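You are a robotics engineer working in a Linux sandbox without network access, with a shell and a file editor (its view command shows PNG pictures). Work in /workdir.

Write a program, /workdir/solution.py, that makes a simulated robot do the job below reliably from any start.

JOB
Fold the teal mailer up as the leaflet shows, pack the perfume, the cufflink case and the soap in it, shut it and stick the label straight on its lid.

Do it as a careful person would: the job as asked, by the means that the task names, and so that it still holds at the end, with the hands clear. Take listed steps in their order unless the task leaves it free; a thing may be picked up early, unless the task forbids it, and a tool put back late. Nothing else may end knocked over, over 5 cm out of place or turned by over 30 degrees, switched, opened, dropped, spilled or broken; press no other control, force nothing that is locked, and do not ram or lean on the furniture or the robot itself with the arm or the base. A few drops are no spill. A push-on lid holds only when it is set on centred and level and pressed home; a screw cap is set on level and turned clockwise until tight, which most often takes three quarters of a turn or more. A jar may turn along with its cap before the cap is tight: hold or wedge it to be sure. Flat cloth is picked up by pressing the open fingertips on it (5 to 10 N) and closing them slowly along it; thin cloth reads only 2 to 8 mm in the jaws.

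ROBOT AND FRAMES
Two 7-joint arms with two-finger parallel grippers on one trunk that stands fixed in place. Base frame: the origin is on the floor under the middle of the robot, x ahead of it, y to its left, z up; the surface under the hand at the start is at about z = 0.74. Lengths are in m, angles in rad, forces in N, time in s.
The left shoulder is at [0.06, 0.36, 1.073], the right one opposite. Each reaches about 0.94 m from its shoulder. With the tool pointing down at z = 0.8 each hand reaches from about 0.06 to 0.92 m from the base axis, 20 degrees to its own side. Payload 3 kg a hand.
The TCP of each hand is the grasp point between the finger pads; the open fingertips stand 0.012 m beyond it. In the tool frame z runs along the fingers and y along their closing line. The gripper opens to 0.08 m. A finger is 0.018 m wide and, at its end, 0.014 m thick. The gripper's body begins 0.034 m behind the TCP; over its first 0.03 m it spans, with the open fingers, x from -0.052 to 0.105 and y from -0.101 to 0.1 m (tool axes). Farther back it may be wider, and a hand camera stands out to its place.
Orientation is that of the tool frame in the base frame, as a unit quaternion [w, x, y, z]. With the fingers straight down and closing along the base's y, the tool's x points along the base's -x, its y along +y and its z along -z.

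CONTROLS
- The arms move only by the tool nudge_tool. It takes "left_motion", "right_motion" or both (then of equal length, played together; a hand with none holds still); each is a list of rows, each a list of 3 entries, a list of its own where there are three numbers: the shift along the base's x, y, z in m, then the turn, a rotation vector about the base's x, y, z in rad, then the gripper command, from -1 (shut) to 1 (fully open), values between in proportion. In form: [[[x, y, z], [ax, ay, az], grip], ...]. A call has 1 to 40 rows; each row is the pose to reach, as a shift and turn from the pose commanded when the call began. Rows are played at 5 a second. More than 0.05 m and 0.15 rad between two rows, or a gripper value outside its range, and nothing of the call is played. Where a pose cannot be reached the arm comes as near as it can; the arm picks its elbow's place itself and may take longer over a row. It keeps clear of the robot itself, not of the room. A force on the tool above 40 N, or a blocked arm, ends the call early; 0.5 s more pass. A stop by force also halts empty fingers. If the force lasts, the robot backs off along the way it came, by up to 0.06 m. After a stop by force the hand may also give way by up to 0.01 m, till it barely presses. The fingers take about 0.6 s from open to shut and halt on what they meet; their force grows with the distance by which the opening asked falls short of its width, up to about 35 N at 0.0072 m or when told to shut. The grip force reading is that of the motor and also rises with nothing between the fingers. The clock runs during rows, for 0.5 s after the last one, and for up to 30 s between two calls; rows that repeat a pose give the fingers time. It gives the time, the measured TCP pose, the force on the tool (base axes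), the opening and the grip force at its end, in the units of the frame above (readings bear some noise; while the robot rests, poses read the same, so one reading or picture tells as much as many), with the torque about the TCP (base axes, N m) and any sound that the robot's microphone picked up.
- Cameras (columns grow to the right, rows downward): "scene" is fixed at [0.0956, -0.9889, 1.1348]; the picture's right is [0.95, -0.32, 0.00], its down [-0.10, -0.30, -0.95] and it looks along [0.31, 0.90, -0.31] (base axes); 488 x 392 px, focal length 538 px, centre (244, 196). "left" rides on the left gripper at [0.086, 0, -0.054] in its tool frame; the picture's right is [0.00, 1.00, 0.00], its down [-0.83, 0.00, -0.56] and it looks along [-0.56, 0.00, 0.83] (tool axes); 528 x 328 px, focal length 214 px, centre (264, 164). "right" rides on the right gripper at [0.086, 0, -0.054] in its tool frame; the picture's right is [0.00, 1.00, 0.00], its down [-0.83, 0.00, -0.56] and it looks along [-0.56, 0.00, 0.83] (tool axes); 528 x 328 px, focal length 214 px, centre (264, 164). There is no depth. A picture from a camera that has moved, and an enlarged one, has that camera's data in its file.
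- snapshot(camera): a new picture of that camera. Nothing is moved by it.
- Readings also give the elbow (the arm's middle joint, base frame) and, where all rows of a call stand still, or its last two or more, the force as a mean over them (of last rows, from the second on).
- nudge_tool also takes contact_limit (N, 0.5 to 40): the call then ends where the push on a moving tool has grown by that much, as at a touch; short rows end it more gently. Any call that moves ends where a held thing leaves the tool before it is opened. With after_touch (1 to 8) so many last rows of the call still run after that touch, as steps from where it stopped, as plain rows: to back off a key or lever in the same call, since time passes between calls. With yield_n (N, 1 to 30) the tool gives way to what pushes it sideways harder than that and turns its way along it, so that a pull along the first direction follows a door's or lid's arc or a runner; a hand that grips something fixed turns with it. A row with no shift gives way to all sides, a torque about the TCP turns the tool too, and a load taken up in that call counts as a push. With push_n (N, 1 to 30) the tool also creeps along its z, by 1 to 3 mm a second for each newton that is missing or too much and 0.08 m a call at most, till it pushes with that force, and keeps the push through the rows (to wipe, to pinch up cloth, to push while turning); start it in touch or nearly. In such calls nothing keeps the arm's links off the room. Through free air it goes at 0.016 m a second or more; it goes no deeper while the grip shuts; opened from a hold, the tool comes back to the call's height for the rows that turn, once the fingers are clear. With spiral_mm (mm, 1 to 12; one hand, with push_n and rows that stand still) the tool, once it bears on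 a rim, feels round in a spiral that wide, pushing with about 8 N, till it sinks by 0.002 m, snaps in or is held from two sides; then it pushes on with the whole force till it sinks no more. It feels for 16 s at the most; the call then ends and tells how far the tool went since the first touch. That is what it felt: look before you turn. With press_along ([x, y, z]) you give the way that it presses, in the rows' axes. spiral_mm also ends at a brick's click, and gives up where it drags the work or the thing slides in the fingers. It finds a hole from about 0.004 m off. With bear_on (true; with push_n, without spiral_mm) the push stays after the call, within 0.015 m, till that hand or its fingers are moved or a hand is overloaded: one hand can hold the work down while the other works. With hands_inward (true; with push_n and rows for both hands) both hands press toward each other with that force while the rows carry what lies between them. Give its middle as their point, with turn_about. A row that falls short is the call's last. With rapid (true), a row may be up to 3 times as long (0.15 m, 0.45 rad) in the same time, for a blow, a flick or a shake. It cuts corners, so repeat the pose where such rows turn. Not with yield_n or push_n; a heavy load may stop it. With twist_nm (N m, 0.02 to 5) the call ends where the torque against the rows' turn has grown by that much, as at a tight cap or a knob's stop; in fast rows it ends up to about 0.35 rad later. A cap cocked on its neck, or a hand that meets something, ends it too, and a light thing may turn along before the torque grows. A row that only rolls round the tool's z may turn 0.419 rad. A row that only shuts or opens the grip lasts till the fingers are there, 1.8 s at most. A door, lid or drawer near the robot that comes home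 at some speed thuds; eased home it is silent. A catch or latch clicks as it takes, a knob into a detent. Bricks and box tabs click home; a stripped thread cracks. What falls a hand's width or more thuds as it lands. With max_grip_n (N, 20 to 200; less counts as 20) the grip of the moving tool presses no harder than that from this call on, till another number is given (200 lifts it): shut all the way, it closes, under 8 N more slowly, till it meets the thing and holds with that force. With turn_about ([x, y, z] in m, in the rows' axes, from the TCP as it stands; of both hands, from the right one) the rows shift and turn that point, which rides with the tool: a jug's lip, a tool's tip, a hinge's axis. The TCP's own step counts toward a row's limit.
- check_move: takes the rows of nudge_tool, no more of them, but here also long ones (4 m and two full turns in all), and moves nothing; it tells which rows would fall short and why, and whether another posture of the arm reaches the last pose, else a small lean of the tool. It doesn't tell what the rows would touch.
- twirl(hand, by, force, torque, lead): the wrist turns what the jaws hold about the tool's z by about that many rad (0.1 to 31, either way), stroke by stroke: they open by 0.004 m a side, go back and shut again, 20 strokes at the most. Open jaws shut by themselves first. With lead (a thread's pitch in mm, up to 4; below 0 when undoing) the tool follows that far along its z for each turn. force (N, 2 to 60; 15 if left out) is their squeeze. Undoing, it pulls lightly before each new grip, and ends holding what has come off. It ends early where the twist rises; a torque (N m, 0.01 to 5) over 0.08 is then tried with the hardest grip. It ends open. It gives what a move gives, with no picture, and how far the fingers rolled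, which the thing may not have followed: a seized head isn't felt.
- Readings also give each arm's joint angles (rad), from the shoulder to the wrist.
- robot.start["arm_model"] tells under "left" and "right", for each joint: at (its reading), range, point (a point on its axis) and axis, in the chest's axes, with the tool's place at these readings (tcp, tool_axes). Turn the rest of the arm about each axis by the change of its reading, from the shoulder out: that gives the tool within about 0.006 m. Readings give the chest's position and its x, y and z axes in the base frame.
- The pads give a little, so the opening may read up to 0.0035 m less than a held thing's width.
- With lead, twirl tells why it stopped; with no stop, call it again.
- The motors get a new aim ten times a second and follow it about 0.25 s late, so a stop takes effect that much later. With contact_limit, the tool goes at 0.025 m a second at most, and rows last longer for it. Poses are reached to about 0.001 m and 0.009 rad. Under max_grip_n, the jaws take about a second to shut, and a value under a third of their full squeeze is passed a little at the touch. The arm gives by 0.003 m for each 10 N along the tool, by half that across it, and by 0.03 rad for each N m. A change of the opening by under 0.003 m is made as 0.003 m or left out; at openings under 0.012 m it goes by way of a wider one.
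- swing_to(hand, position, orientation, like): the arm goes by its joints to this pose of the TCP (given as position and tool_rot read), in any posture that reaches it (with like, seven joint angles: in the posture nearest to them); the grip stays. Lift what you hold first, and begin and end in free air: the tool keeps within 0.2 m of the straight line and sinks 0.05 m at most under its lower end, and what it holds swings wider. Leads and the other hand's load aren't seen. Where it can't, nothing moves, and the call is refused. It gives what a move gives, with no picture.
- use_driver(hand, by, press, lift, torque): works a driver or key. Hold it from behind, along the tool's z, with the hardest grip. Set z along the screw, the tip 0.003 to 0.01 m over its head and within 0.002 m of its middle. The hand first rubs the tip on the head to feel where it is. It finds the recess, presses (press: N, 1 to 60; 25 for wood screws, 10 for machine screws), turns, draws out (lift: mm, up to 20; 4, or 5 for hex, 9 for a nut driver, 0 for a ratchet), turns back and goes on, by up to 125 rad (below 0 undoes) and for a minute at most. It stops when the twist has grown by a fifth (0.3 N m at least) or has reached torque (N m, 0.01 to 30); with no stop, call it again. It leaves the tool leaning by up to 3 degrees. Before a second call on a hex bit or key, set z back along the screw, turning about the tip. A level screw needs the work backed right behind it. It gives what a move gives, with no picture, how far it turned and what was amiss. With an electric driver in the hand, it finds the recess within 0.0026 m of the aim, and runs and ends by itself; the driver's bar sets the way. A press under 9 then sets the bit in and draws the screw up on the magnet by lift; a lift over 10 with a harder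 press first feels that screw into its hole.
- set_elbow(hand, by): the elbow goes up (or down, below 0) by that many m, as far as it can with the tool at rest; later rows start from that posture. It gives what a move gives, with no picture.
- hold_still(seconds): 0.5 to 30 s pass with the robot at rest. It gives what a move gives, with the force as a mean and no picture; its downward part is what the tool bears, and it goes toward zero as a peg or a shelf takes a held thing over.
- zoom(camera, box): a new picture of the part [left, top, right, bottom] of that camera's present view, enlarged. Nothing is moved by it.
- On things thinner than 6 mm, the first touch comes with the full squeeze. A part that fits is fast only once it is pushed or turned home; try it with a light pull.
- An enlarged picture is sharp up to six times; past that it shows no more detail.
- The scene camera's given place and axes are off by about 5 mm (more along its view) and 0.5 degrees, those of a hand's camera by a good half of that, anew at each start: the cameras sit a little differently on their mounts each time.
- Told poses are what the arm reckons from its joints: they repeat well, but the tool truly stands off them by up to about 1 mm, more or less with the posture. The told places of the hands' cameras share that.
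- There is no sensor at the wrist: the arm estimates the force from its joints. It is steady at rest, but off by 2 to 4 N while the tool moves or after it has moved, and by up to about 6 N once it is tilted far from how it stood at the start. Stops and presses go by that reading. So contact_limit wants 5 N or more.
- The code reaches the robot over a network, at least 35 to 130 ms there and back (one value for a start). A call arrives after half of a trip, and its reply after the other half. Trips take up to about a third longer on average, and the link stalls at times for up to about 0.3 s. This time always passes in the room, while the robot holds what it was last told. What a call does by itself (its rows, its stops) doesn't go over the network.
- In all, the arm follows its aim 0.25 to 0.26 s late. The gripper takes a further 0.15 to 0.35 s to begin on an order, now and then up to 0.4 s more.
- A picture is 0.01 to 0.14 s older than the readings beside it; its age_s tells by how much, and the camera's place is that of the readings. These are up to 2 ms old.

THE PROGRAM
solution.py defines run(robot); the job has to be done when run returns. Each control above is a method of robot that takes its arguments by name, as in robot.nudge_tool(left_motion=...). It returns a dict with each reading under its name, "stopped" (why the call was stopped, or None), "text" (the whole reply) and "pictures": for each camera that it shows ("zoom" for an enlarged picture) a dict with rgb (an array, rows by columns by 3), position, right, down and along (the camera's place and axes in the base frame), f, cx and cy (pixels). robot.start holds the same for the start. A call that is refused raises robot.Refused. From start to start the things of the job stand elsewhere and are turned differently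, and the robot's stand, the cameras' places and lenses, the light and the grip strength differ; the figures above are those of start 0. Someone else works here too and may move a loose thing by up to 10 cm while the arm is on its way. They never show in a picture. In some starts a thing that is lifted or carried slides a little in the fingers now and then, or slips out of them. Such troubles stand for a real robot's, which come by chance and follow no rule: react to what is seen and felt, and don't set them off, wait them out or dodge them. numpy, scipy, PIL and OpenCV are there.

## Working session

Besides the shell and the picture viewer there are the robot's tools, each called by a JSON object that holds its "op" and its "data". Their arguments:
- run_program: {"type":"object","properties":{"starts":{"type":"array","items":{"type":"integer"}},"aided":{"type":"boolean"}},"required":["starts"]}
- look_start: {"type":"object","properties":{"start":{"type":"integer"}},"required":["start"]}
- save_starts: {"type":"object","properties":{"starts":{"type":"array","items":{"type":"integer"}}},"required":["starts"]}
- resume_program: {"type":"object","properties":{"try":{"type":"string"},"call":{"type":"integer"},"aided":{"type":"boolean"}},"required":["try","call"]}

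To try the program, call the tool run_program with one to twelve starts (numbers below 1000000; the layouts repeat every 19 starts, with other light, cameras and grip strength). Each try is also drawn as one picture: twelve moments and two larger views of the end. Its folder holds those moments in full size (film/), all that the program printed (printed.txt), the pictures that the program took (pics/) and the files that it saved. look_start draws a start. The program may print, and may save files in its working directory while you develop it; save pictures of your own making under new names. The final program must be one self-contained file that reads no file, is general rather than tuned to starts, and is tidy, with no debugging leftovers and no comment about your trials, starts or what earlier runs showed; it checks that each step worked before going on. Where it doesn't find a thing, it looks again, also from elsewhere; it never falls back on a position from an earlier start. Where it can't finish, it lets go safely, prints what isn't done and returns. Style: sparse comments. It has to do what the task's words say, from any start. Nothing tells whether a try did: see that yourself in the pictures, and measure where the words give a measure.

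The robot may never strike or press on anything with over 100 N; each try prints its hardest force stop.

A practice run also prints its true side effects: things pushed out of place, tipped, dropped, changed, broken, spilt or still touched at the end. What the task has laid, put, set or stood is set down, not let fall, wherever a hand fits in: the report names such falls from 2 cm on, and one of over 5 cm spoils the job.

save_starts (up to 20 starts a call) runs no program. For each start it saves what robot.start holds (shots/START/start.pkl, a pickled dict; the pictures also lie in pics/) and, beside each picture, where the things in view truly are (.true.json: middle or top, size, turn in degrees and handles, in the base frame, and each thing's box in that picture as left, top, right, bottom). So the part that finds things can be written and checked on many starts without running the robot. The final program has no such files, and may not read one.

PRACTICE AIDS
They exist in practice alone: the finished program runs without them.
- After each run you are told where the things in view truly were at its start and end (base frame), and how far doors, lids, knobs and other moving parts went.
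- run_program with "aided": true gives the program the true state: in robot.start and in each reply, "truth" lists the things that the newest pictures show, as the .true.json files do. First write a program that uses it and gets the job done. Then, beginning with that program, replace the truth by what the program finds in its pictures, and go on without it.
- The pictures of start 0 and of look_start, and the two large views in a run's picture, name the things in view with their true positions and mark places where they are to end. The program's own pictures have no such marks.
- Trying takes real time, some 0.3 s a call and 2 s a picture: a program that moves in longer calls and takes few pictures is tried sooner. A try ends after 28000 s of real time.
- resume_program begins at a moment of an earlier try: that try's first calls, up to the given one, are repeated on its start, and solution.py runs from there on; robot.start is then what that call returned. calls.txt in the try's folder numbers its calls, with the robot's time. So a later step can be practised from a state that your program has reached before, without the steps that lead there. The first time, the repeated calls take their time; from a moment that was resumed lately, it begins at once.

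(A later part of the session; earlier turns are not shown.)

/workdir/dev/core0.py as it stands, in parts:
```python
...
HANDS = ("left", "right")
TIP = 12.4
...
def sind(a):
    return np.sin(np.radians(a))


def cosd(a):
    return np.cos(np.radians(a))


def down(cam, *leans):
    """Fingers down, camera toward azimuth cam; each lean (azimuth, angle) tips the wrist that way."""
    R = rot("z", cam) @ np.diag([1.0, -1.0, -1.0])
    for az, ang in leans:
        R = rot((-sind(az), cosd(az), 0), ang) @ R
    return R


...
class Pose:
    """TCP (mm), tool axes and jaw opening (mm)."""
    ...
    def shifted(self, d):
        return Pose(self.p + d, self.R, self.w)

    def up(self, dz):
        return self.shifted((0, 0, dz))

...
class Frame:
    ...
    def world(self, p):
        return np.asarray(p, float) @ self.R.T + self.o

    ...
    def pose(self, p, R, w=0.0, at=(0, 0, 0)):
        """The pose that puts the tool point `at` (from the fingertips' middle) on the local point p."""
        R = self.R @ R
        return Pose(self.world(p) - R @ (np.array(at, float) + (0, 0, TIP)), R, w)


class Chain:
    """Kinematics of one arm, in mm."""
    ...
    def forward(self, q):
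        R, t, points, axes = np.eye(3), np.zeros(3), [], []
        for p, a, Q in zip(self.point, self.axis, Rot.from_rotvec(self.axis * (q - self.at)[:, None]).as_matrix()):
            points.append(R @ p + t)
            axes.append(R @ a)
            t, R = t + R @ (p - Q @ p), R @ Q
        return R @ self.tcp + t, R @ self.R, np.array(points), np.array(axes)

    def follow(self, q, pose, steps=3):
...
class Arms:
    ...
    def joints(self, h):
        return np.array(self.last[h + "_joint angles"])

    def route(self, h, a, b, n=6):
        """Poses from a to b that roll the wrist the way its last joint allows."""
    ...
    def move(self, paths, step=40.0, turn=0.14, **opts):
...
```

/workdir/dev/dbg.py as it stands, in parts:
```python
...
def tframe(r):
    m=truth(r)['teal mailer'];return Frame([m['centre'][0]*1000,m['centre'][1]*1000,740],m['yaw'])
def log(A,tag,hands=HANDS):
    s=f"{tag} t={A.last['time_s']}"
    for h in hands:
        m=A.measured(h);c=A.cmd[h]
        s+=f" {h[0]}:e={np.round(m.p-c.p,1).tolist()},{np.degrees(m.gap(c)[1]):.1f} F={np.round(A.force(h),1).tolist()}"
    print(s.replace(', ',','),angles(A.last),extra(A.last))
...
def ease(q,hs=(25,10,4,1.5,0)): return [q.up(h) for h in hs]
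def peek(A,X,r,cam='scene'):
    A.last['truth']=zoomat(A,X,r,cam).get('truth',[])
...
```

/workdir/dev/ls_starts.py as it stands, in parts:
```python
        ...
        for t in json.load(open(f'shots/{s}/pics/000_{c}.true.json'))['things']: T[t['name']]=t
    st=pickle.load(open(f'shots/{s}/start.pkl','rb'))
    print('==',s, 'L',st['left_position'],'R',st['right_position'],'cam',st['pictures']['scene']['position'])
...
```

{"op": "run_program", "data": {"starts": [6], "aided": true}}

```text
start 6: the program ran to its end; ended at 66 s after 22 calls; force stops 0; side effects: gift mailer is still touched; picture: runs/014_start6/film.png
truly, at the start (base frame, m): teal mailer middle [0.433, -0.085, 0.741], turned -94.0 degrees; perfume middle [0.56, 0.192, 0.751], turned -163.0 degrees; teal mailer inside top [0.437, -0.085, 0.743], turned -94.0 degrees; cufflink case middle [0.374, 0.243, 0.75], turned 105.0 degrees; soap middle [0.468, 0.248, 0.749], turned 98.0 degrees; label middle [0.567, -0.399, 0.815], turned -77.0 degrees; teal mailer left inner wall middle [0.446, 0.104, 0.741], turned to 0.0 degrees (shut 90.0, open 0.0); teal mailer left wall top middle [0.443, 0.071, 0.741], turned to 0.0 degrees (shut 90.0, open 0.0); teal mailer left back ear middle [0.528, 0.023, 0.741], turned to 0.0 degrees (shut 90.0, open 0.0); teal mailer left outer wall middle [0.441, 0.037, 0.741], turned to -0.0 degrees (shut 90.0, open 0.0); leaflet middle [0.808, 0.16, 0.873], turned -77.0 degrees; teal mailer right back ear middle [0.513, -0.204, 0.741], turned to 0.0 degrees (shut 90.0, open 0.0); teal mailer right outer wall middle [0.425, -0.206, 0.741], turned to -0.0 degrees (shut 90.0, open 0.0); teal mailer right wall top middle [0.422, -0.24,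 0.741], turned to 0.0 degrees (shut 90.0, open 0.0); teal mailer left lid wing middle [0.618, 0.005, 0.741], turned to 0.0 degrees (shut 90.0, open 0.0); teal mailer right inner wall middle [0.42, -0.273, 0.741], turned to 0.0 degrees (shut 90.0, open 0.0)
truly, at the end (base frame, m): teal mailer middle [0.442, -0.087, 0.742], turned -90.0 degrees; perfume middle [0.56, 0.192, 0.751], turned -163.0 degrees; teal mailer inside top [0.446, -0.087, 0.743], turned -90.0 degrees; soap middle [0.468, 0.248, 0.749], turned 98.0 degrees; label middle [0.567, -0.399, 0.815], turned -77.0 degrees; teal mailer left back ear middle [0.531, 0.026, 0.742], turned to 0.0 degrees (shut 90.0, open 0.0); teal mailer left outer wall middle [0.442, 0.034, 0.742], turned to 0.3 degrees (shut 90.0, open 0.0); teal mailer front wall middle [0.354, -0.087, 0.748], turned to 13.1 degrees (shut 90.0, open 0.0); teal mailer right front ear middle [0.354, -0.2, 0.748], turned to -0.1 degrees (shut 90.0, open 0.0); teal mailer left wall top middle [0.443, 0.068, 0.742], turned to -0.0 degrees (shut 90.0, open 0.0); teal mailer back wall middle [0.532, -0.087, 0.742], turned to 0.0 degrees (shut 90.0, open 0.0); teal mailer left inner wall middle [0.443, 0.102, 0.742], turned to -0.0 degrees (shut 90.0, open 0.0); teal mailer left front ear middle [0.355, 0.027, 0.748], turned to -0.1 degrees (shut 90.0, open 0.0); teal mailer left lid wing middle [0.621, 0.014, 0.742], turned to 0.0 degrees (shut 90.0, open 0.0); teal mailer right outer wall middle [0.441, -0.209, 0.742], turned to 0.3 degrees (shut 90.0, open 0.0); teal mailer lid middle [0.619, -0.088, 0.742], turned to -0.0 degrees (shut 90.0, open 0.0)
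truly, parts that move: teal mailer left inner wall turns from 90 (shut) to 0 (open) degrees: 0 at the start, 0 to 0 on the way, -0 at the end; teal mailer left wall top turns from 90 (shut) to 0 (open) degrees: 0 at the start, 0 to 0 on the way, -0 at the end; teal mailer left back ear turns from 90 (shut) to 0 (open) degrees: 0 at the start, 0 to 0 on the way, 0 at the end; teal mailer left outer wall turns from 90 (shut) to 0 (open) degrees: -0 at the start, -0 to 0.4 on the way, 0.3 at the end; teal mailer right back ear turns from 90 (shut) to 0 (open) degrees: 0 at the start, 0 to 0.1 on the way, 0.1 at the end; teal mailer right outer wall turns from 90 (shut) to 0 (open) degrees: -0 at the start, -0 to 0.9 on the way, 0.3 at the end; teal mailer right wall top turns from 90 (shut) to 0 (open) degrees: 0 at the start, 0 to 0 on the way, -0 at the end; teal mailer left lid wing turns from 90 (shut) to 0 (open) degrees: 0 at the start, 0 to 0 on the way, 0 at the end
hold t=9.0 l:e=[-0.3,-0.4,5.5],0.4 F=[-2.9,1.7,13.8] r:e=[0.4,0.4,0.1],0.3 F=[-1.1,-0.1,0.4]  M=[433, -84, 741],-94.0,0 
50 t=11.8 l:e=[6.8,0.9,6.1],1.2 F=[10.2,-0.2,10.3] r:e=[-3.3,-1.2,-0.9],0.5 F=[-9.6,-2.5,1.4] BW=2 FW=35 ROW=1 M=[441, -84, 743],-93.0,2 
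rel t=12.8 r:e=[0.0,-0.3,0.5],0.2 F=[-0.6,0.0,0.0] FW=12 ROW=1 M=[438, -84, 741],-93.0,0 
turned t=19.0 r:e=[0.0,0.5,0.1],0.2 F=[-0.4,0.9,-0.1] FW=12 M=[436, -84, 742],-93.0,0 
under t=21.5 r:e=[0.2,0.1,0.2],0.2 F=[-0.3,-0.5,0.7] FW=13 M=[442, -87, 742],-90.0,0 
90 t=22.7 r:e=[0.0,0.2,0.2],0.2 F=[-0.6,-0.3,-0.3] FW=13 M=[442, -87, 742],-90.0,0 
rel t=24.1 FW=13 M=[442, -87, 742],-90.0,0 
120 t=25.7 r:e=[-0.0,0.0,0.1],0.1 F=[-0.9,0.1,0.5] FW=13 M=[442, -87, 742],-90.0,0 
rel t=27.3 FW=13 M=[442, -87, 742],-90.0,0 
140 t=29.3 r:e=[-0.4,0.1,-0.1],0.2 F=[-1.4,-0.7,0.8] FW=13 M=[442, -87, 742],-90.0,0 
rel t=30.9 FW=13 M=[442, -87, 742],-90.0,0 
160 t=33.1 r:e=[-0.3,-0.5,-0.2],0.1 F=[-0.3,0.7,-0.4] FW=13 M=[442, -87, 742],-90.0,0 
rel t=35.0 FW=13 M=[442, -87, 742],-90.0,0 
175 t=37.4 r:e=[-0.3,0.6,0.1],0.1 F=[-0.3,0.1,0.8] FW=13 M=[442, -87, 742],-90.0,0 
rel t=39.4 FW=13 M=[442, -87, 742],-90.0,0 
5s t=45.0 r:e=[-0.0,-0.0,0.5],0.2 F=[-0.9,-0.8,0.4] FW=13 M=[442, -87, 742],-90.0,0 
25s t=65.5 l:e=[1.6,0.1,5.9],0.2 F=[-0.1,0.2,14.9] r:e=[-0.0,-0.0,0.5],0.2 F=[-0.9,-0.8,0.3] FW=13 M=[442, -87, 742],-90.0,0
```

```bash
cd /workdir; grep -E "^==|right_joint a|right_pos" runs/013*/replies.txt | paste - - - | sed -n '1,2p;6,13p'; grep -E "^==|left_joint a|left_pos" runs/014*/replies.txt | paste - - - | sed -n '2p;7p'
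```

```text
== 1 nudge_tool	right_position: [0.2559, -0.1326, 0.8721]	right_joint angles: [0.614, -0.311, 0.323, 3.032, 0.232, 0.421, -0.785]
== 2 nudge_tool	right_position: [0.2853, -0.1346, 0.7529]	right_joint angles: [0.75, 0.318, -0.099, 2.875, -0.538, -0.058, -0.304]
right_joint angles: [1.59, 0.478, -0.279, 2.913, 0.675, -0.358, 0.77]	== 7 nudge_tool	right_position: [0.2696, -0.114, 0.7546]
right_joint angles: [1.555, 0.482, -0.284, 2.906, 0.648, -0.365, 0.759]	== 8 nudge_tool	right_position: [0.3344, -0.1191, 0.7886]
right_joint angles: [1.108, 0.365, -0.225, 2.937, 0.239, -0.497, 0.777]	== 9 nudge_tool	right_position: [0.3161, -0.1175, 0.7652]
right_joint angles: [1.407, 0.518, -0.511, 2.936, -0.045, -0.574, 1.133]	== 10 nudge_tool	right_position: [0.3464, -0.1205, 0.795]
right_joint angles: [1.381, 0.38, -0.597, 2.93, -0.079, -0.456, 1.028]	== 11 nudge_tool	right_position: [0.3061, -0.1165, 0.7661]
right_joint angles: [1.426, 0.51, -0.49, 2.953, 0.0, -0.579, 1.124]	== 12 nudge_tool	right_position: [0.3426, -0.1192, 0.7989]
right_joint angles: [1.395, 0.356, -0.588, 2.941, -0.033, -0.443, 1.0]	== 13 nudge_tool	right_position: [0.2738, -0.1145, 0.7693]
right_joint angles: [1.625, 0.506, -0.565, 3.005, 0.014, -0.578, 1.243]	== 14 nudge_tool	right_position: [0.3435, -0.1191, 0.797]
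== 2 nudge_tool	left_position: [0.4763, -0.1253, 0.7583]	left_joint angles: [0.26, 0.86, 0.559, 1.92, 0.124, 0.361, -2.731]
left_joint angles: [-0.016, 0.756, 0.628, 2.164, 0.154, 0.33, -2.925]	== 8 nudge_tool	left_position: [0.4861, -0.009, 0.7587]
```

```bash
cd /workdir; head -6 runs/014*/calls.txt; cat > dev/e1.py <<'E'
def main(A,robot):
    print(robot.start.keys())
    M=tframe(robot.start)
    RR=down(0,(0,15))
    F=lambda y,z:M.pose((50,y,z),RR,at=(0,-13.6,0))
    A.move({'right':[F(-128,12),F(-125,4),F(-117,4),F(-112,18),F(-104,30),F(-95,38),F(-85,42),F(-75,45)]},step=8);log(A,'up',['right'])
    A.move({'right':[F(-130,45)]});log(A,'rel',['right'])
    RL=down(90,(90,10),(180,25))
    RR=down(-90,(0,16))
    q=M.pose((-85,50,3),RL,at=(6,-13.6,0))
    def P(a):
        return M.pose((60,-59-50*cosd(a)-5*sind(a),1.5+50*sind(a)-5*cosd(a)),RR,at=(-5.3,-13.6,-3.5))
    A.move({'left':[A.cmd['left'].up(30)]})
    A.move({'left':[q.up(-d) for d in (-25,-10,-4,-1,2,5,8,10)]})
    A.move({'right':[M.pose((60,-150,60),RR),M.pose((60,-130,25),RR)]});log(A,'turned',['right']);M=tframe(A.last)
    for top,back in ((90,40),(120,50),(140,60),(160,60),(175,70)):
        A.move({'right':[P(a) for a in range(30,top,15)]+[P(top)]});log(A,f'{top}',['right']);M=tframe(A.last)
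        if top==160: peek(A,M.world((30,-60,60)),130)
        A.move({'right':[P(a) for a in range(top,back,-20)]+[P(back).shifted((-10,0,0))]});log(A,'rel',[])
    A.last=robot.hold_still(seconds=5);log(A,'5s',['right'])
    A.last=robot.hold_still(seconds=20);log(A,'25s')
E
./mk dev/e1.py
```

```text
1 6.6 s nudge_tool
2 9.0 s nudge_tool
3 9.1 s zoom
4 11.8 s nudge_tool
5 12.8 s nudge_tool
6 15.4 s nudge_tool
```

{"op": "resume_program", "data": {"try": "014_start6", "call": 5, "aided": true}}

```text
start 6: the program ran to its end; ended at 25 s after 5 calls; force stops 0; side effects: gift mailer is still touched; picture: runs/015_start6/film.png
truly, at the start (base frame, m): teal mailer middle [0.433, -0.085, 0.741], turned -94.0 degrees; perfume middle [0.56, 0.192, 0.751], turned -163.0 degrees; teal mailer inside top [0.437, -0.085, 0.743], turned -94.0 degrees; cufflink case middle [0.374, 0.243, 0.75], turned 105.0 degrees; soap middle [0.468, 0.248, 0.749], turned 98.0 degrees; label middle [0.567, -0.399, 0.815], turned -77.0 degrees; teal mailer left inner wall middle [0.446, 0.104, 0.741], turned to 0.0 degrees (shut 90.0, open 0.0); teal mailer left wall top middle [0.443, 0.071, 0.741], turned to 0.0 degrees (shut 90.0, open 0.0); teal mailer left back ear middle [0.528, 0.023, 0.741], turned to 0.0 degrees (shut 90.0, open 0.0); teal mailer left outer wall middle [0.441, 0.037, 0.741], turned to -0.0 degrees (shut 90.0, open 0.0); leaflet middle [0.808, 0.16, 0.873], turned -77.0 degrees; teal mailer right back ear middle [0.513, -0.204, 0.741], turned to 0.0 degrees (shut 90.0, open 0.0); teal mailer right outer wall middle [0.425, -0.206, 0.741], turned to -0.0 degrees (shut 90.0, open 0.0); teal mailer right wall top middle [0.422,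 -0.24, 0.741], turned to 0.0 degrees (shut 90.0, open 0.0); teal mailer left lid wing middle [0.618, 0.005, 0.741], turned to 0.0 degrees (shut 90.0, open 0.0); teal mailer right inner wall middle [0.42, -0.273, 0.741], turned to 0.0 degrees (shut 90.0, open 0.0)
truly, at the end (base frame, m): teal mailer middle [0.436, -0.084, 0.742], turned -93.0 degrees; perfume middle [0.56, 0.192, 0.751], turned -163.0 degrees; teal mailer inside top [0.44, -0.084, 0.743], turned -93.0 degrees; cufflink case middle [0.374, 0.243, 0.75], turned 105.0 degrees; soap middle [0.468, 0.248, 0.749], turned 98.0 degrees; label middle [0.567, -0.399, 0.815], turned -77.0 degrees; teal mailer left back ear middle [0.531, 0.025, 0.742], turned to 0.0 degrees (shut 90.0, open 0.0); teal mailer left outer wall middle [0.443, 0.038, 0.742], turned to 0.3 degrees (shut 90.0, open 0.0); teal mailer back wall middle [0.526, -0.089, 0.742], turned to 0.0 degrees (shut 90.0, open 0.0); teal mailer left wall top middle [0.445, 0.071, 0.742], turned to -0.0 degrees (shut 90.0, open 0.0); teal mailer right front ear middle [0.347, -0.192, 0.758], turned to -0.1 degrees (shut 90.0, open 0.0); teal mailer front wall middle [0.353, -0.079, 0.758], turned to 33.7 degrees (shut 90.0, open 0.0); teal mailer left inner wall middle [0.447, 0.105, 0.742], turned to -0.0 degrees (shut 90.0, open 0.0); teal mailer left lid wing middle [0.62, 0.008, 0.742], turned to 0.0 degrees (shut 90.0, open 0.0); teal mailer left front ear middle [0.36, 0.034, 0.758], turned to -0.1 degrees (shut 90.0, open 0.0); teal mailer lid middle [0.614, -0.094, 0.742], turned to -0.0 degrees (shut 90.0, open 0.0)
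truly, parts that move: teal mailer left inner wall turns from 90 (shut) to 0 (open) degrees: 0 at the start, 0 to 0 on the way, -0 at the end; teal mailer left wall top turns from 90 (shut) to 0 (open) degrees: 0 at the start, 0 to 0 on the way, -0 at the end; teal mailer left back ear turns from 90 (shut) to 0 (open) degrees: 0 at the start, 0 to 0 on the way, 0 at the end; teal mailer left outer wall turns from 90 (shut) to 0 (open) degrees: -0 at the start, -0 to 0.3 on the way, 0.3 at the end; teal mailer right back ear turns from 90 (shut) to 0 (open) degrees: 0 at the start, 0 to 0.1 on the way, 0.1 at the end; teal mailer right outer wall turns from 90 (shut) to 0 (open) degrees: -0 at the start, -0 to 0.9 on the way, 0.5 at the end; teal mailer right wall top turns from 90 (shut) to 0 (open) degrees: 0 at the start, 0 to 0 on the way, -0 at the end; teal mailer left lid wing turns from 90 (shut) to 0 (open) degrees: 0 at the start, 0 to 0 on the way, 0 at the end
dict_keys(['stopped', 'text', 'time_s', 'left_position', 'left_tool_rot', 'left_wrist_force', 'left_ft_torque', 'left_width', 'left_grasp_force', 'left_joint angles', 'left_elbow', 'right_position', 'right_tool_rot', 'right_wrist_force', 'right_ft_torque', 'right_width', 'right_grasp_force', 'right_joint angles', 'right_elbow', "right joints allow a turn about the tool's z of", 'chest position', 'chest axes', 'truth', 'pictures', 'arm_model'])
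up t=16.8 r:e=[-1.0,0.7,0.9],0.5 F=[-5.1,0.0,4.1] FW=73 M=[439, -84, 741],-93.0,0 
rel t=17.9 r:e=[0.2,0.4,-0.7],0.2 F=[-0.1,0.8,-0.1] FW=34 M=[438, -85, 741],-93.0,0 
resync left [-4.3 -0.7 -5.9]
resync left [1.3 0.1 9.2]
resync right [-18.8   2.9  32.8]
TROUBLE call 5 stopped in row 12 (right hand): the arm was blocked (arm near the robot's body); the commanded pose is now the measured one
```

```bash
cd /workdir; cat > dev/e1.py <<'E'
def main(A,robot):
    M=tframe(robot.start)
    RR=down(0)
    F=lambda y,z:M.pose((55,y,z),RR,at=(0,-13.6,0))
    RL=down(90,(90,10),(180,25))
    A.move({'left':A.route('left',A.cmd['left'],M.pose((30,48,120),RL)),'right':A.route('right',A.cmd['right'],F(-160,120))})
    q=M.pose((30,50,3),RL,at=(6,-13.6,0))
    A.move({'left':[q.up(-d) for d in (-25,-10,-4,-1,2,5,8,10)],'right':ease(F(-130,.4))})
    peek(A,M.world((30,-100,10)),25);M=tframe(A.last)
    def P(a):
        r=np.interp(a,[0,40,70],[55,54,56]);return F(-59-r*cosd(a),r*sind(a))
    A.move({'right':[P(a) for a in (0,0,3,8,15,22,30,40,50)]});log(A,'50')
    A.move({'right':[F(-130,36)]});log(A,'rel',[]);M=tframe(A.last)
    RR=down(0,(0,15))
    A.move({'right':[F(-128,12),F(-125,4),F(-117,4),F(-112,18),F(-104,30),F(-95,38),F(-85,42),F(-75,45)]},step=8);log(A,'up',['right'])
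    A.move({'right':[F(-130,45)]});log(A,'rel',[])
    RR=down(-90,(0,16))
    q=M.pose((-85,50,3),RL,at=(6,-13.6,0))
    def P(a):
        return M.pose((60,-59-50*cosd(a)-5*sind(a),1.5+50*sind(a)-5*cosd(a)),RR,at=(-5.3,-13.6,-3.5))
    A.move({'left':[A.cmd['left'].up(30)]})
    A.move({'left':[q.up(-d) for d in (-25,-10,-4,-1,2,5,8,10)]})
    A.move({'right':[M.pose((60,-150,60),RR),M.pose((60,-130,25),RR)]});log(A,'turned',[]);M=tframe(A.last)
    for top,back,wait in ((90,30,0),(90,30,0),(90,30,20),(120,45,0),(140,55,0),(160,60,0),(178,70,0)):
        A.move({'right':[P(a) for a in range(30,top,15)]+[P(top)]});log(A,f'{top}',['right'])
        if wait: A.last=robot.hold_still(seconds=wait);log(A,'waited',['right'])
        if top==160: peek(A,M.world((30,-60,60)),130)
        A.move({'right':[P(a) for a in range(top,back,-20)]+[P(back).shifted((-10,0,0))]});log(A,'rel',[]);M=tframe(A.last)
    A.last=robot.hold_still(seconds=5);log(A,'5s',[])
    A.last=robot.hold_still(seconds=20);log(A,'25s',[])
E
./mk dev/e1.py
```

```text
(no output)
```

{"op": "run_program", "data": {"starts": [12], "aided": true}}

```text
start 12: the program ran to its end; ended at 99 s after 28 calls; force stops 0; side effects: gift mailer is still touched; gift mailer left side is still touched; picture: runs/016_start12/film.png
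truly, at the start (base frame, m): teal mailer middle [0.519, 0.013, 0.741], turned -117.0 degrees; perfume middle [0.721, 0.167, 0.751], turned 149.0 degrees; teal mailer inside top [0.523, 0.011, 0.743], turned -117.0 degrees; cufflink case middle [0.647, 0.266, 0.75], turned 118.0 degrees; soap middle [0.458, 0.368, 0.749], turned 159.0 degrees; label middle [0.664, -0.324, 0.815], turned -97.0 degrees; teal mailer right back ear middle [0.547, -0.128, 0.741], turned to 0.0 degrees (shut 90.0, open 0.0); teal mailer right lid wing middle [0.633, -0.158, 0.741], turned to 0.0 degrees (shut 90.0, open 0.0); label feeder middle [0.705, -0.33, 0.777], turned -97.0 degrees; teal mailer right wall top middle [0.449, -0.126, 0.741], turned to 0.0 degrees (shut 90.0, open 0.0); teal mailer right inner wall middle [0.434, -0.155, 0.741], turned to 0.0 degrees (shut 90.0, open 0.0); teal mailer right outer wall middle [0.464, -0.095, 0.741], turned to -0.0 degrees (shut 90.0, open 0.0); teal mailer lid middle [0.678, -0.067, 0.741], turned to -0.0 degrees (shut 90.0, open 0.0); teal mailer back wall middle [0.599, -0.027, 0.741], turned to -0.0 degrees (shut 90.0, open 0.0); teal mailer tuck flap middle [0.753, -0.104, 0.741], turned to -0.0 degrees (shut 90.0, open 0.0); teal mailer left front ear middle [0.491, 0.154, 0.741], turned to -0.0 degrees (shut 90.0, open 0.0)
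truly, at the end (base frame, m): teal mailer middle [0.621, -0.034, 0.742], turned -54.0 degrees; perfume middle [0.708, 0.211, 0.751], turned -178.0 degrees; teal mailer inside top [0.624, -0.032, 0.743], turned -54.0 degrees; cufflink case middle [0.647, 0.266, 0.75], turned 118.0 degrees; soap middle [0.458, 0.368, 0.749], turned 159.0 degrees; label middle [0.664, -0.324, 0.815], turned -97.0 degrees; teal mailer left back ear middle [0.625, 0.11, 0.742], turned to 0.4 degrees (shut 90.0, open 0.0); teal mailer left outer wall middle [0.549, 0.064, 0.742], turned to 0.2 degrees (shut 90.0, open 0.0); teal mailer front wall middle [0.565, -0.075, 0.77], turned to 69.4 degrees (shut 90.0, open 0.0); teal mailer left wall top middle [0.529, 0.092, 0.742], turned to -0.0 degrees (shut 90.0, open 0.0); teal mailer back wall middle [0.693, 0.019, 0.742], turned to 0.0 degrees (shut 90.0, open 0.0); teal mailer left inner wall middle [0.509, 0.118, 0.742], turned to -0.0 degrees (shut 90.0, open 0.0); teal mailer left front ear middle [0.498, 0.017, 0.769], turned to -0.8 degrees (shut 90.0, open 0.0); teal mailer left lid wing middle [0.705, 0.154, 0.742], turned to 0.3 degrees (shut 90.0, open 0.0); teal mailer right front ear middle [0.632, -0.167, 0.769], turned to -0.8 degrees (shut 90.0, open 0.0); teal mailer lid middle [0.764, 0.071, 0.742], turned to -0.0 degrees (shut 90.0, open 0.0)
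truly, parts that move: teal mailer right back ear turns from 90 (shut) to 0 (open) degrees: 0 at the start, 0 to 0 on the way, 0 at the end; teal mailer right lid wing turns from 90 (shut) to 0 (open) degrees: 0 at the start, 0 to 0 on the way, 0 at the end; teal mailer right wall top turns from 90 (shut) to 0 (open) degrees: 0 at the start, 0 to 0 on the way, -0 at the end; teal mailer right inner wall turns from 90 (shut) to 0 (open) degrees: 0 at the start, 0 to 0 on the way, -0 at the end; teal mailer right outer wall turns from 90 (shut) to 0 (open) degrees: -0 at the start, -0 to 0.9 on the way, 0 at the end; teal mailer lid turns from 90 (shut) to 0 (open) degrees: -0 at the start, -0 to -0 on the way, -0 at the end; teal mailer back wall turns from 90 (shut) to 0 (open) degrees: -0 at the start, -0 to 2.7 on the way, 0 at the end; teal mailer tuck flap turns from 90 (shut) to 0 (open) degrees: -0 at the start, -0 to -0 on the way, -0 at the end
50 t=11.8 l:e=[6.4,-1.1,7.5],1.1 F=[5.5,-5.4,12.6] r:e=[-2.1,1.1,0.5],0.3 F=[-7.0,1.7,1.0] BW=1 FW=41 ROW=1 M=[525, 11, 742],-116.0,1 
rel t=12.6 FW=15 ROW=1 M=[524, 11, 741],-116.0,0 
up t=16.6 r:e=[-0.9,0.3,1.7],0.2 F=[-3.6,2.1,3.5] FW=74 M=[524, 11, 741],-116.0,0 
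rel t=17.6 FW=35 M=[524, 11, 741],-116.0,0 
turned t=24.6 FW=35 M=[521, 12, 742],-116.0,0 
90 t=26.2 r:e=[-0.1,0.1,0.2],0.4 F=[-3.2,-0.1,-1.2] FW=78 BW=2 M=[528, 7, 743],-113.0,2 
rel t=27.7 FW=38 M=[528, 7, 742],-113.0,0 
90 t=29.3 r:e=[-0.6,-0.1,0.4],0.2 F=[-4.3,-0.2,-0.9] FW=80 BW=3 M=[531, 3, 744],-110.0,3 
rel t=30.7 FW=40 M=[531, 3, 742],-110.0,0 
90 t=32.3 r:e=[-1.1,-0.3,0.3],0.2 F=[-3.5,1.7,-2.8] FW=81 BW=3 M=[534, -1, 744],-108.0,3 
waited t=53.0 r:e=[-0.9,-0.6,-0.0],0.2 F=[-2.8,1.4,-3.1] FW=80 BW=3 M=[535, -1, 744],-107.0,3 
rel t=54.5 FW=45 M=[535, -1, 742],-107.0,0 
120 t=56.5 r:e=[-0.0,-0.4,0.9],0.2 F=[-4.7,-0.2,0.1] FW=104 M=[543, -10, 742],-101.0,0 
rel t=58.1 FW=51 M=[543, -10, 742],-101.0,0 
140 t=60.5 r:e=[-0.7,-0.0,0.9],0.2 F=[-2.4,-0.9,2.4] FW=113 M=[559, -22, 742],-90.0,0 
rel t=62.5 FW=58 M=[559, -22, 742],-89.0,0 
160 t=65.3 r:e=[-0.1,-0.1,0.1],0.3 F=[-3.8,-1.2,1.7] FW=126 M=[586, -33, 742],-73.0,0 
rel t=67.2 FW=64 M=[586, -33, 742],-73.0,0 
178 t=70.2 r:e=[-0.4,-2.1,4.5],1.2 F=[-8.4,-8.4,13.1] FW=135 LFE=-1 RFE=-1 M=[620, -34, 741],-54.0,0 
rel t=72.3 FW=69 LFE=-1 RFE=-1 M=[621, -34, 742],-54.0,0 
5s t=77.9 FW=69 LFE=-1 RFE=-1 M=[621, -34, 742],-54.0,0 
25s t=98.5 FW=69 LFE=-1 RFE=-1 M=[621, -34, 742],-54.0,0
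```

```bash
cd /workdir
cat > dev/e1.py <<'E'
def main(A,robot):
    M=tframe(robot.start)
    RL=down(90,(90,10))
    RR=down(-90,(0,16))
    q=M.pose((-125,25,4),RL,80)
    def P(a):
        return M.pose((70,-59-50*cosd(a)-5*sind(a),1.5+50*sind(a)-5*cosd(a)),RR,at=(-5.3,-13.6,-3.5))
    A.move({'left':[q.up(-d) for d in (-40,-25,-10,-4,-1,2,5,8,10)]})
    A.move({'right':[M.pose((60,-150,60),RR),M.pose((60,-130,25),RR)]});log(A,'turned');M=tframe(A.last)
    for top,back,wait in ((137,55,0),(137,55,3),(137,55,10),(137,60,30),(137,60,30),(148,60,0)):
        A.move({'right':[P(a) for a in range(30,top,15)]+[P(top)]});log(A,f'{top}',['right'])
        if wait: A.last=robot.hold_still(seconds=wait)
        A.move({'right':[P(a) for a in range(top,back,-20)]+[P(back).shifted((-10,0,0))]});log(A,'rel',[]);M=tframe(A.last)
E
./mk dev/e1.py
```

```text
(no output)
```

{"op": "resume_program", "data": {"try": "016_start12", "call": 8, "aided": true}}

```text
start 12: the program ran to its end; ended at 28 s after 3 calls; force stops 0; side effects: gift mailer is still touched; gift mailer front is still touched; gift mailer left inner is still touched; picture: runs/017_start12/film.png
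truly, at the start (base frame, m): teal mailer middle [0.519, 0.013, 0.741], turned -117.0 degrees; perfume middle [0.721, 0.167, 0.751], turned 149.0 degrees; teal mailer inside top [0.523, 0.011, 0.743], turned -117.0 degrees; cufflink case middle [0.647, 0.266, 0.75], turned 118.0 degrees; soap middle [0.458, 0.368, 0.749], turned 159.0 degrees; label middle [0.664, -0.324, 0.815], turned -97.0 degrees; teal mailer right back ear middle [0.547, -0.128, 0.741], turned to 0.0 degrees (shut 90.0, open 0.0); teal mailer right lid wing middle [0.633, -0.158, 0.741], turned to 0.0 degrees (shut 90.0, open 0.0); label feeder middle [0.705, -0.33, 0.777], turned -97.0 degrees; teal mailer right wall top middle [0.449, -0.126, 0.741], turned to 0.0 degrees (shut 90.0, open 0.0); teal mailer right inner wall middle [0.434, -0.155, 0.741], turned to 0.0 degrees (shut 90.0, open 0.0); teal mailer right outer wall middle [0.464, -0.095, 0.741], turned to -0.0 degrees (shut 90.0, open 0.0); teal mailer lid middle [0.678, -0.067, 0.741], turned to -0.0 degrees (shut 90.0, open 0.0); teal mailer back wall middle [0.599, -0.027, 0.741], turned to -0.0 degrees (shut 90.0, open 0.0); teal mailer tuck flap middle [0.753, -0.104, 0.741], turned to -0.0 degrees (shut 90.0, open 0.0); teal mailer left front ear middle [0.491, 0.154, 0.741], turned to -0.0 degrees (shut 90.0, open 0.0)
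truly, at the end (base frame, m): teal mailer middle [0.526, 0.01, 0.742], turned -115.0 degrees; perfume middle [0.721, 0.167, 0.751], turned 149.0 degrees; teal mailer inside top [0.529, 0.008, 0.743], turned -115.0 degrees; cufflink case middle [0.647, 0.266, 0.75], turned 118.0 degrees; soap middle [0.458, 0.368, 0.749], turned 159.0 degrees; label middle [0.664, -0.324, 0.815], turned -97.0 degrees; teal mailer left outer wall middle [0.577, 0.12, 0.742], turned to -0.0 degrees (shut 90.0, open 0.0); teal mailer left wall top middle [0.592, 0.15, 0.741], turned to -0.1 degrees (shut 90.0, open 0.0); teal mailer right front ear middle [0.433, -0.072, 0.769], turned to -0.0 degrees (shut 90.0, open 0.0); teal mailer front wall middle [0.481, 0.031, 0.77], turned to 108.3 degrees (shut 90.0, open 0.0); teal mailer left back ear middle [0.654, 0.075, 0.742], turned to 0.1 degrees (shut 90.0, open 0.0); teal mailer left inner wall middle [0.606, 0.181, 0.741], turned to 0.2 degrees (shut 90.0, open 0.0); teal mailer left front ear middle [0.529, 0.134, 0.769], turned to -0.0 degrees (shut 90.0, open 0.0); teal mailer right outer wall middle [0.474, -0.1, 0.742], turned to 0.2 degrees (shut 90.0, open 0.0); teal mailer right wall top middle [0.46, -0.131, 0.742], turned to -0.0 degrees (shut 90.0, open 0.0); teal mailer back wall middle [0.607, -0.028, 0.742], turned to 0.0 degrees (shut 90.0, open 0.0)
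truly, parts that move: teal mailer right back ear turns from 90 (shut) to 0 (open) degrees: 0 at the start, 0 to 0 on the way, 0 at the end; teal mailer right lid wing turns from 90 (shut) to 0 (open) degrees: 0 at the start, 0 to 0 on the way, 0 at the end; teal mailer right wall top turns from 90 (shut) to 0 (open) degrees: 0 at the start, 0 to 0 on the way, -0 at the end; teal mailer right inner wall turns from 90 (shut) to 0 (open) degrees: 0 at the start, 0 to 0 on the way, -0 at the end; teal mailer right outer wall turns from 90 (shut) to 0 (open) degrees: -0 at the start, -0 to 0.9 on the way, 0.2 at the end; teal mailer lid turns from 90 (shut) to 0 (open) degrees: -0 at the start, -0 to -0 on the way, -0 at the end; teal mailer back wall turns from 90 (shut) to 0 (open) degrees: -0 at the start, -0 to 0.8 on the way, 0 at the end; teal mailer tuck flap turns from 90 (shut) to 0 (open) degrees: -0 at the start, -0 to -0 on the way, -0 at the end
turned t=25.4 l:e=[0.4,0.1,10.1],0.4 F=[-10.8,3.5,27.8] r:e=[-0.3,0.8,0.1],0.4 F=[-0.9,-0.2,-0.8] FW=35 M=[521, 12, 742],-116.0,0 
resync right [-14.2   8.3   9.5]
TROUBLE call 3 right hand out of reach, approached as far as the arm can: row 7 (row 7: the arm would meet the other arm; short by 0.003 m and 0.0 rad)
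```

```bash
cd /workdir; sed -i 's/(-125,25,4)/(-135,35,4)/; s/M.pose((70,-59-50/M.pose((84,-59-50/' dev/e1.py; ./mk dev/e1.py
```

```text
(no output)
```

{"op": "resume_program", "data": {"try": "016_start12", "call": 8, "aided": true}}

```text
start 12: the program ran to its end; ended at 126 s after 18 calls; force stops 0; side effects: gift mailer is still touched; gift mailer left side is still touched; gift mailer left inner is still touched; picture: runs/018_start12/film.png
truly, at the start (base frame, m): teal mailer middle [0.519, 0.013, 0.741], turned -117.0 degrees; perfume middle [0.721, 0.167, 0.751], turned 149.0 degrees; teal mailer inside top [0.523, 0.011, 0.743], turned -117.0 degrees; cufflink case middle [0.647, 0.266, 0.75], turned 118.0 degrees; soap middle [0.458, 0.368, 0.749], turned 159.0 degrees; label middle [0.664, -0.324, 0.815], turned -97.0 degrees; teal mailer right back ear middle [0.547, -0.128, 0.741], turned to 0.0 degrees (shut 90.0, open 0.0); teal mailer right lid wing middle [0.633, -0.158, 0.741], turned to 0.0 degrees (shut 90.0, open 0.0); label feeder middle [0.705, -0.33, 0.777], turned -97.0 degrees; teal mailer right wall top middle [0.449, -0.126, 0.741], turned to 0.0 degrees (shut 90.0, open 0.0); teal mailer right inner wall middle [0.434, -0.155, 0.741], turned to 0.0 degrees (shut 90.0, open 0.0); teal mailer right outer wall middle [0.464, -0.095, 0.741], turned to -0.0 degrees (shut 90.0, open 0.0); teal mailer lid middle [0.678, -0.067, 0.741], turned to -0.0 degrees (shut 90.0, open 0.0); teal mailer back wall middle [0.599, -0.027, 0.741], turned to -0.0 degrees (shut 90.0, open 0.0); teal mailer tuck flap middle [0.753, -0.104, 0.741], turned to -0.0 degrees (shut 90.0, open 0.0); teal mailer left front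 ear middle [0.491, 0.154, 0.741], turned to -0.0 degrees (shut 90.0, open 0.0)
truly, at the end (base frame, m): teal mailer middle [0.529, 0.007, 0.742], turned -114.0 degrees; perfume middle [0.721, 0.167, 0.751], turned 149.0 degrees; teal mailer inside top [0.533, 0.005, 0.743], turned -114.0 degrees; cufflink case middle [0.647, 0.266, 0.75], turned 118.0 degrees; label middle [0.664, -0.324, 0.815], turned -97.0 degrees; teal mailer left outer wall middle [0.579, 0.118, 0.741], turned to -0.0 degrees (shut 90.0, open 0.0); teal mailer left wall top middle [0.593, 0.149, 0.741], turned to -0.1 degrees (shut 90.0, open 0.0); teal mailer left back ear middle [0.656, 0.074, 0.742], turned to 0.5 degrees (shut 90.0, open 0.0); teal mailer right front ear middle [0.425, -0.071, 0.77], turned to -0.4 degrees (shut 90.0, open 0.0); teal mailer left inner wall middle [0.606, 0.179, 0.741], turned to 0.1 degrees (shut 90.0, open 0.0); teal mailer front wall middle [0.472, 0.033, 0.771], turned to 81.8 degrees (shut 90.0, open 0.0); teal mailer left front ear middle [0.518, 0.136, 0.77], turned to -0.4 degrees (shut 90.0, open 0.0); teal mailer right outer wall middle [0.48, -0.104, 0.742], turned to 0.0 degrees (shut 90.0, open 0.0); teal mailer right wall top middle [0.466, -0.135, 0.742], turned to -0.0 degrees (shut 90.0, open 0.0); teal mailer back wall middle [0.611, -0.03, 0.741], turned to 0.0 degrees (shut 90.0, open 0.0); teal mailer left lid wing middle [0.734, 0.027, 0.742], turned to 0.5 degrees (shut 90.0, open 0.0)
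truly, parts that move: teal mailer right back ear turns from 90 (shut) to 0 (open) degrees: 0 at the start, 0 to 0 on the way, 0 at the end; teal mailer right lid wing turns from 90 (shut) to 0 (open) degrees: 0 at the start, 0 to 0 on the way, 0 at the end; teal mailer right wall top turns from 90 (shut) to 0 (open) degrees: 0 at the start, 0 to 0 on the way, -0 at the end; teal mailer right inner wall turns from 90 (shut) to 0 (open) degrees: 0 at the start, 0 to 0 on the way, -0 at the end; teal mailer right outer wall turns from 90 (shut) to 0 (open) degrees: -0 at the start, -0 to 0.4 on the way, 0 at the end; teal mailer lid turns from 90 (shut) to 0 (open) degrees: -0 at the start, -0 to -0 on the way, -0 at the end; teal mailer back wall turns from 90 (shut) to 0 (open) degrees: -0 at the start, -0 to -0 on the way, 0 at the end; teal mailer tuck flap turns from 90 (shut) to 0 (open) degrees: -0 at the start, -0 to -0 on the way, -0 at the end
turned t=25.4 l:e=[0.9,-0.3,10.4],0.4 F=[-10.4,4.4,26.4] r:e=[-0.5,0.6,-0.1],0.4 F=[-0.7,-0.4,-0.8] FW=35 M=[522, 12, 742],-117.0,0 
137 t=27.9 r:e=[0.1,1.1,0.6],0.4 F=[-2.0,1.7,0.2] FW=131 M=[526, 9, 742],-115.0,0 
rel t=29.7 FW=66 M=[526, 9, 742],-115.0,0 
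137 t=32.1 r:e=[-1.1,0.9,-0.1],0.6 F=[-5.7,1.2,-0.7] RFE=-1 LFE=-1 FW=135 M=[527, 8, 742],-115.0,0 
rel t=37.7 RFE=-1 FW=77 LFE=-1 M=[527, 8, 742],-115.0,0 
137 t=40.1 r:e=[-1.2,1.0,-0.4],0.5 F=[-6.3,0.8,0.4] RFE=-2 LFE=-2 FW=136 M=[527, 8, 742],-115.0,0 
rel t=52.6 RFE=-1 FW=81 LFE=-1 M=[527, 8, 742],-115.0,0 
137 t=55.0 r:e=[-0.9,1.3,0.0],0.5 F=[-5.7,2.9,0.0] RFE=-2 LFE=-2 FW=135 M=[528, 8, 742],-115.0,0 
rel t=87.2 RFE=-1 FW=81 LFE=-1 M=[528, 8, 742],-115.0,0 
137 t=89.7 r:e=[-0.7,1.0,-0.3],0.6 F=[-7.2,-0.1,0.3] RFE=-2 FW=136 LFE=-2 M=[528, 7, 742],-115.0,0 
rel t=121.9 RFE=-1 FW=81 LFE=-1 M=[528, 7, 742],-115.0,0 
148 t=124.3 r:e=[-1.7,2.1,2.6],0.5 F=[-7.6,4.2,5.9] RFE=-10 FW=140 LFE=-10 M=[530, 6, 741],-114.0,0 
rel t=126.1 FW=82 M=[529, 7, 742],-114.0,0
```

```bash
cd /workdir; cat > dev/model.py <<'E'
"""offline shapes + distances"""
import numpy as np, pickle, re, ast
from scipy.spatial import ConvexHull
def box(x,y,z): return np.array([[a,b,c] for a in x for b in y for c in z],float)
def ring(c,ax,r,n=12):
    ax=np.array(ax,float);u=np.cross(ax,[.3,.5,.8]);u/=np.linalg.norm(u);v=np.cross(ax,u)
    t=np.arange(n)*2*np.pi/n;return np.array(c)+r*(np.cos(t)[:,None]*u+np.sin(t)[:,None]*v)
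def cyl(a,b,r,r2=None):
    a,b=np.array(a,float),np.array(b,float);ax=(b-a)/np.linalg.norm(b-a);return np.vstack([ring(a,ax,r),ring(b,ax,r2 or r)])
def hand_parts(w):
    P={}
    for s,n in ((1,'+'),(-1,'-')):
        h=w/2
        P['tip'+n]=np.vstack([box((-5.3,5.3),(s*h,s*(h+13.5)),(0,)),box((-7.8,7.8),(s*h,s*(h+13.5)),(-1,)),box((-8.8,8.8),(s*h,s*(h+13.5)),(-3.5,-18))])
        P['fin'+n]=np.vstack([box((-8.8,8.8),(s*(h+7),s*(h+15)),(-18,)),box((-10.5,10.5),(s*(h+10),s*(h+24.5)),(-35,-47))])
    P['body']=np.vstack([box((-17,17),(-92,92),(-46.5,)),box((-20,20),(-101,101),(-56,)),box((-29,29),(-96,96),(-118,))])
    P['cw']=box((-52,-30),(-16,16),(-58,-98))
    P['cam']=np.array([[x,y,z] for y in(-13,13) for x,z in((90,-61),(109,-83),(88,-97),(73,-75))],float)
    P['stalk']=np.array([[x,y,z] for y in(-6,6) for x,z in((78,-80),(82,-89),(28,-110),(26,-99))],float)
    P['l7']=cyl((0,0,-125),(0,0,-168),44)
    P['knob']=np.vstack([box((-37,37),(-80,-30),(-133,-165)),box((-22,22),(-92,),(-133,-152))])
    P['cable']=box((-20,8),(40,97),(-118,-138))
    P['l6']=np.vstack([cyl((0,0,-168),(0,0,-285),45),ring((0,0,-302),(0,0,1),30)])
    return P
def hand_world(q,TIP=12.4):
    t=q.p+q.R[:,2]*TIP
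    return {k:v@q.R.T+t for k,v in hand_parts(q.w).items()}
def arm_world(ch,j,w,Pose):
    p,R,pts,ax=ch.forward(np.array(j));P=hand_world(Pose(p,R,w))
    W=pts[4];a5=ax[4]*np.sign(ax[4]@(W-pts[3]));a6=ax[5];T=p-R[:,2]*207
    P['w6']=np.vstack([ring(W-55*a6,a6,30),ring(W-35*a6,a6,48),ring(W+40*a6,a6,48),ring(T,(T-W)/np.linalg.norm(T-W),43)])
    P['lobe']=np.vstack([ring(W+40*a6,a6,52),ring(W+85*a6,a6,45),ring(W-60*a5+128*a6,a6,25),ring(W-200*a5+50*a6,a5,35)])
    P['fore']=cyl(W-160*a5,W-400*a5,56)
    P['elb']=cyl(pts[3]-90*ax[3],pts[3]+90*ax[3],56)
    P['upper']=cyl(pts[0]-[0,0,330],pts[0]+[0,0,40],85)
    P['up2']=cyl(pts[0],pts[2],62)
    return P
def gjk(A,B):
    """distance between hulls (0 if they cross)"""
    from scipy.optimize import nnls
    S=[A.mean(0)-B.mean(0)];v=S[0]
    for _ in range(40):
        w=A[np.argmin(A@v)]-B[np.argmax(B@v)]
        if v@v-v@w<1e-3*np.sqrt(v@v): break
        S.append(w);Q=np.array(S)
        l=nnls(np.vstack([Q.T,np.full(len(S),1e4)]),[0,0,0,1e4])[0];l/=l.sum()
        v=l@Q;S=[s for s,k in zip(S,l) if k>1e-9]
        if v@v<1e-3: return 0.0
    return float(np.sqrt(v@v))
_D=np.random.RandomState(0).randn(600,3);_D/=np.linalg.norm(_D,axis=1)[:,None]
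def depth(A,B):
    N=np.vstack([_D,ConvexHull(A).equations[:,:3],-ConvexHull(B).equations[:,:3]])
    return float(((A@N.T).max(0)-(B@N.T).min(0)).min())
def near(PA,PB,cut=40):
    out=[]
    sb={k:(v.mean(0),np.linalg.norm(v-v.mean(0),axis=1).max()) for k,v in PB.items()}
    for a,A in PA.items():
        ca=A.mean(0);ra=np.linalg.norm(A-ca,axis=1).max()
        for b,B in PB.items():
            v=ca-sb[b][0];n=np.linalg.norm(v)
            if n-ra-sb[b][1]>cut or ((A@v).min()-(B@v).max())/n>cut: continue
            d=gjk(A,B)
            if d==0: d=-depth(A,B)
            if d<cut: out.append((round(d,1),a,b))
    return sorted(out)
def replies(f):
    out=[]
    for blk in open(f).read().split('== ')[1:]:
        d={'text':blk,'n':int(blk.split()[0])}
        for l in blk.split('\n'):
            if ': ' in l:
                k,v=l.split(': ',1)
                try: d[k]=ast.literal_eval(v)
                except Exception: pass
        out.append(d)
    return out
E
cat > /tmp/c.py <<'E'
import sys,glob;sys.path.insert(0,'dev')
from model import *
from core0 import *
for run,s in (('013',6),('014',6),('016',12),('017',12),('018',12)):
    st=pickle.load(open(f'shots/{s}/start.pkl','rb'));ch={h:Chain(st,h) for h in HANDS}
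    best=None
    for r in replies(glob.glob(f'runs/{run}*/replies.txt')[0]):
        if 'left_width' not in r: continue
        n=near(*[arm_world(ch[h],r[h+'_joint angles'],r[h+'_width']*1000,Pose) for h in HANDS],cut=80)
        if 'would meet' in r['text']: print(run,r['n'],'MEET',n[:3])
        elif n and (best is None or n[0]<best): best=n[0]
    print(run,'free',best)
st=pickle.load(open(f'shots/12/start.pkl','rb'))
class R: start=st
A=Arms(R);M=Frame((519,13,740),-117)
rr=replies('runs/016_start12/replies.txt')
for h,g in (('left',M.pose((30,48,120),down(90,(90,10),(180,25)))),('right',M.pose((55,-160,120),down(0),at=(0,-13.6,0)))):
    q=A.joints(h)
    for p in A.route(h,A.cmd[h],g,30): q=A.chain[h].follow(q,p)
    print(A.joints(h),q.round(2),rr[0][h+'_joint angles'])
E
python3 /tmp/c.py
```

```text
013 4 MEET [(24.4, 'cw', 'body'), (37.2, 'l7', 'body'), (37.5, 'w6', 'knob')]
013 10 MEET [(37.0, 'w6', 'body'), (45.0, 'w6', 'cable'), (49.7, 'cw', 'cw')]
013 12 MEET [(39.1, 'w6', 'body'), (47.3, 'w6', 'cable'), (54.5, 'cw', 'cw')]
013 14 MEET [(39.7, 'w6', 'body'), (47.9, 'w6', 'cable'), (53.8, 'cw', 'cw')]
013 free (36.5, 'w6', 'body')
014 free (24.7, 'body', 'body')
016 free (-6.8, 'body', 'body')
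017 3 MEET [(46.7, 'body', 'body'), (55.7, 'cable', 'body'), (72.0, 'w6', 'cable')]
017 free None
018 free (40.7, 'body', 'body')
[ 0.051 -0.389  0.058  2.456  0.024  1.073  0.093] [ 0.17  0.63  0.45  1.8   0.23  0.93 -3.24] [0.166, 0.628, 0.454, 1.796, 0.232, 0.927, -3.245]
[ 0.25  -0.005  0.07   2.136  0.     1.011  0.319] [ 0.58  0.19  0.37  2.43 -0.14  0.53 -0.04] [0.576, 0.192, 0.374, 2.435, -0.143, 0.532, -0.03]
```

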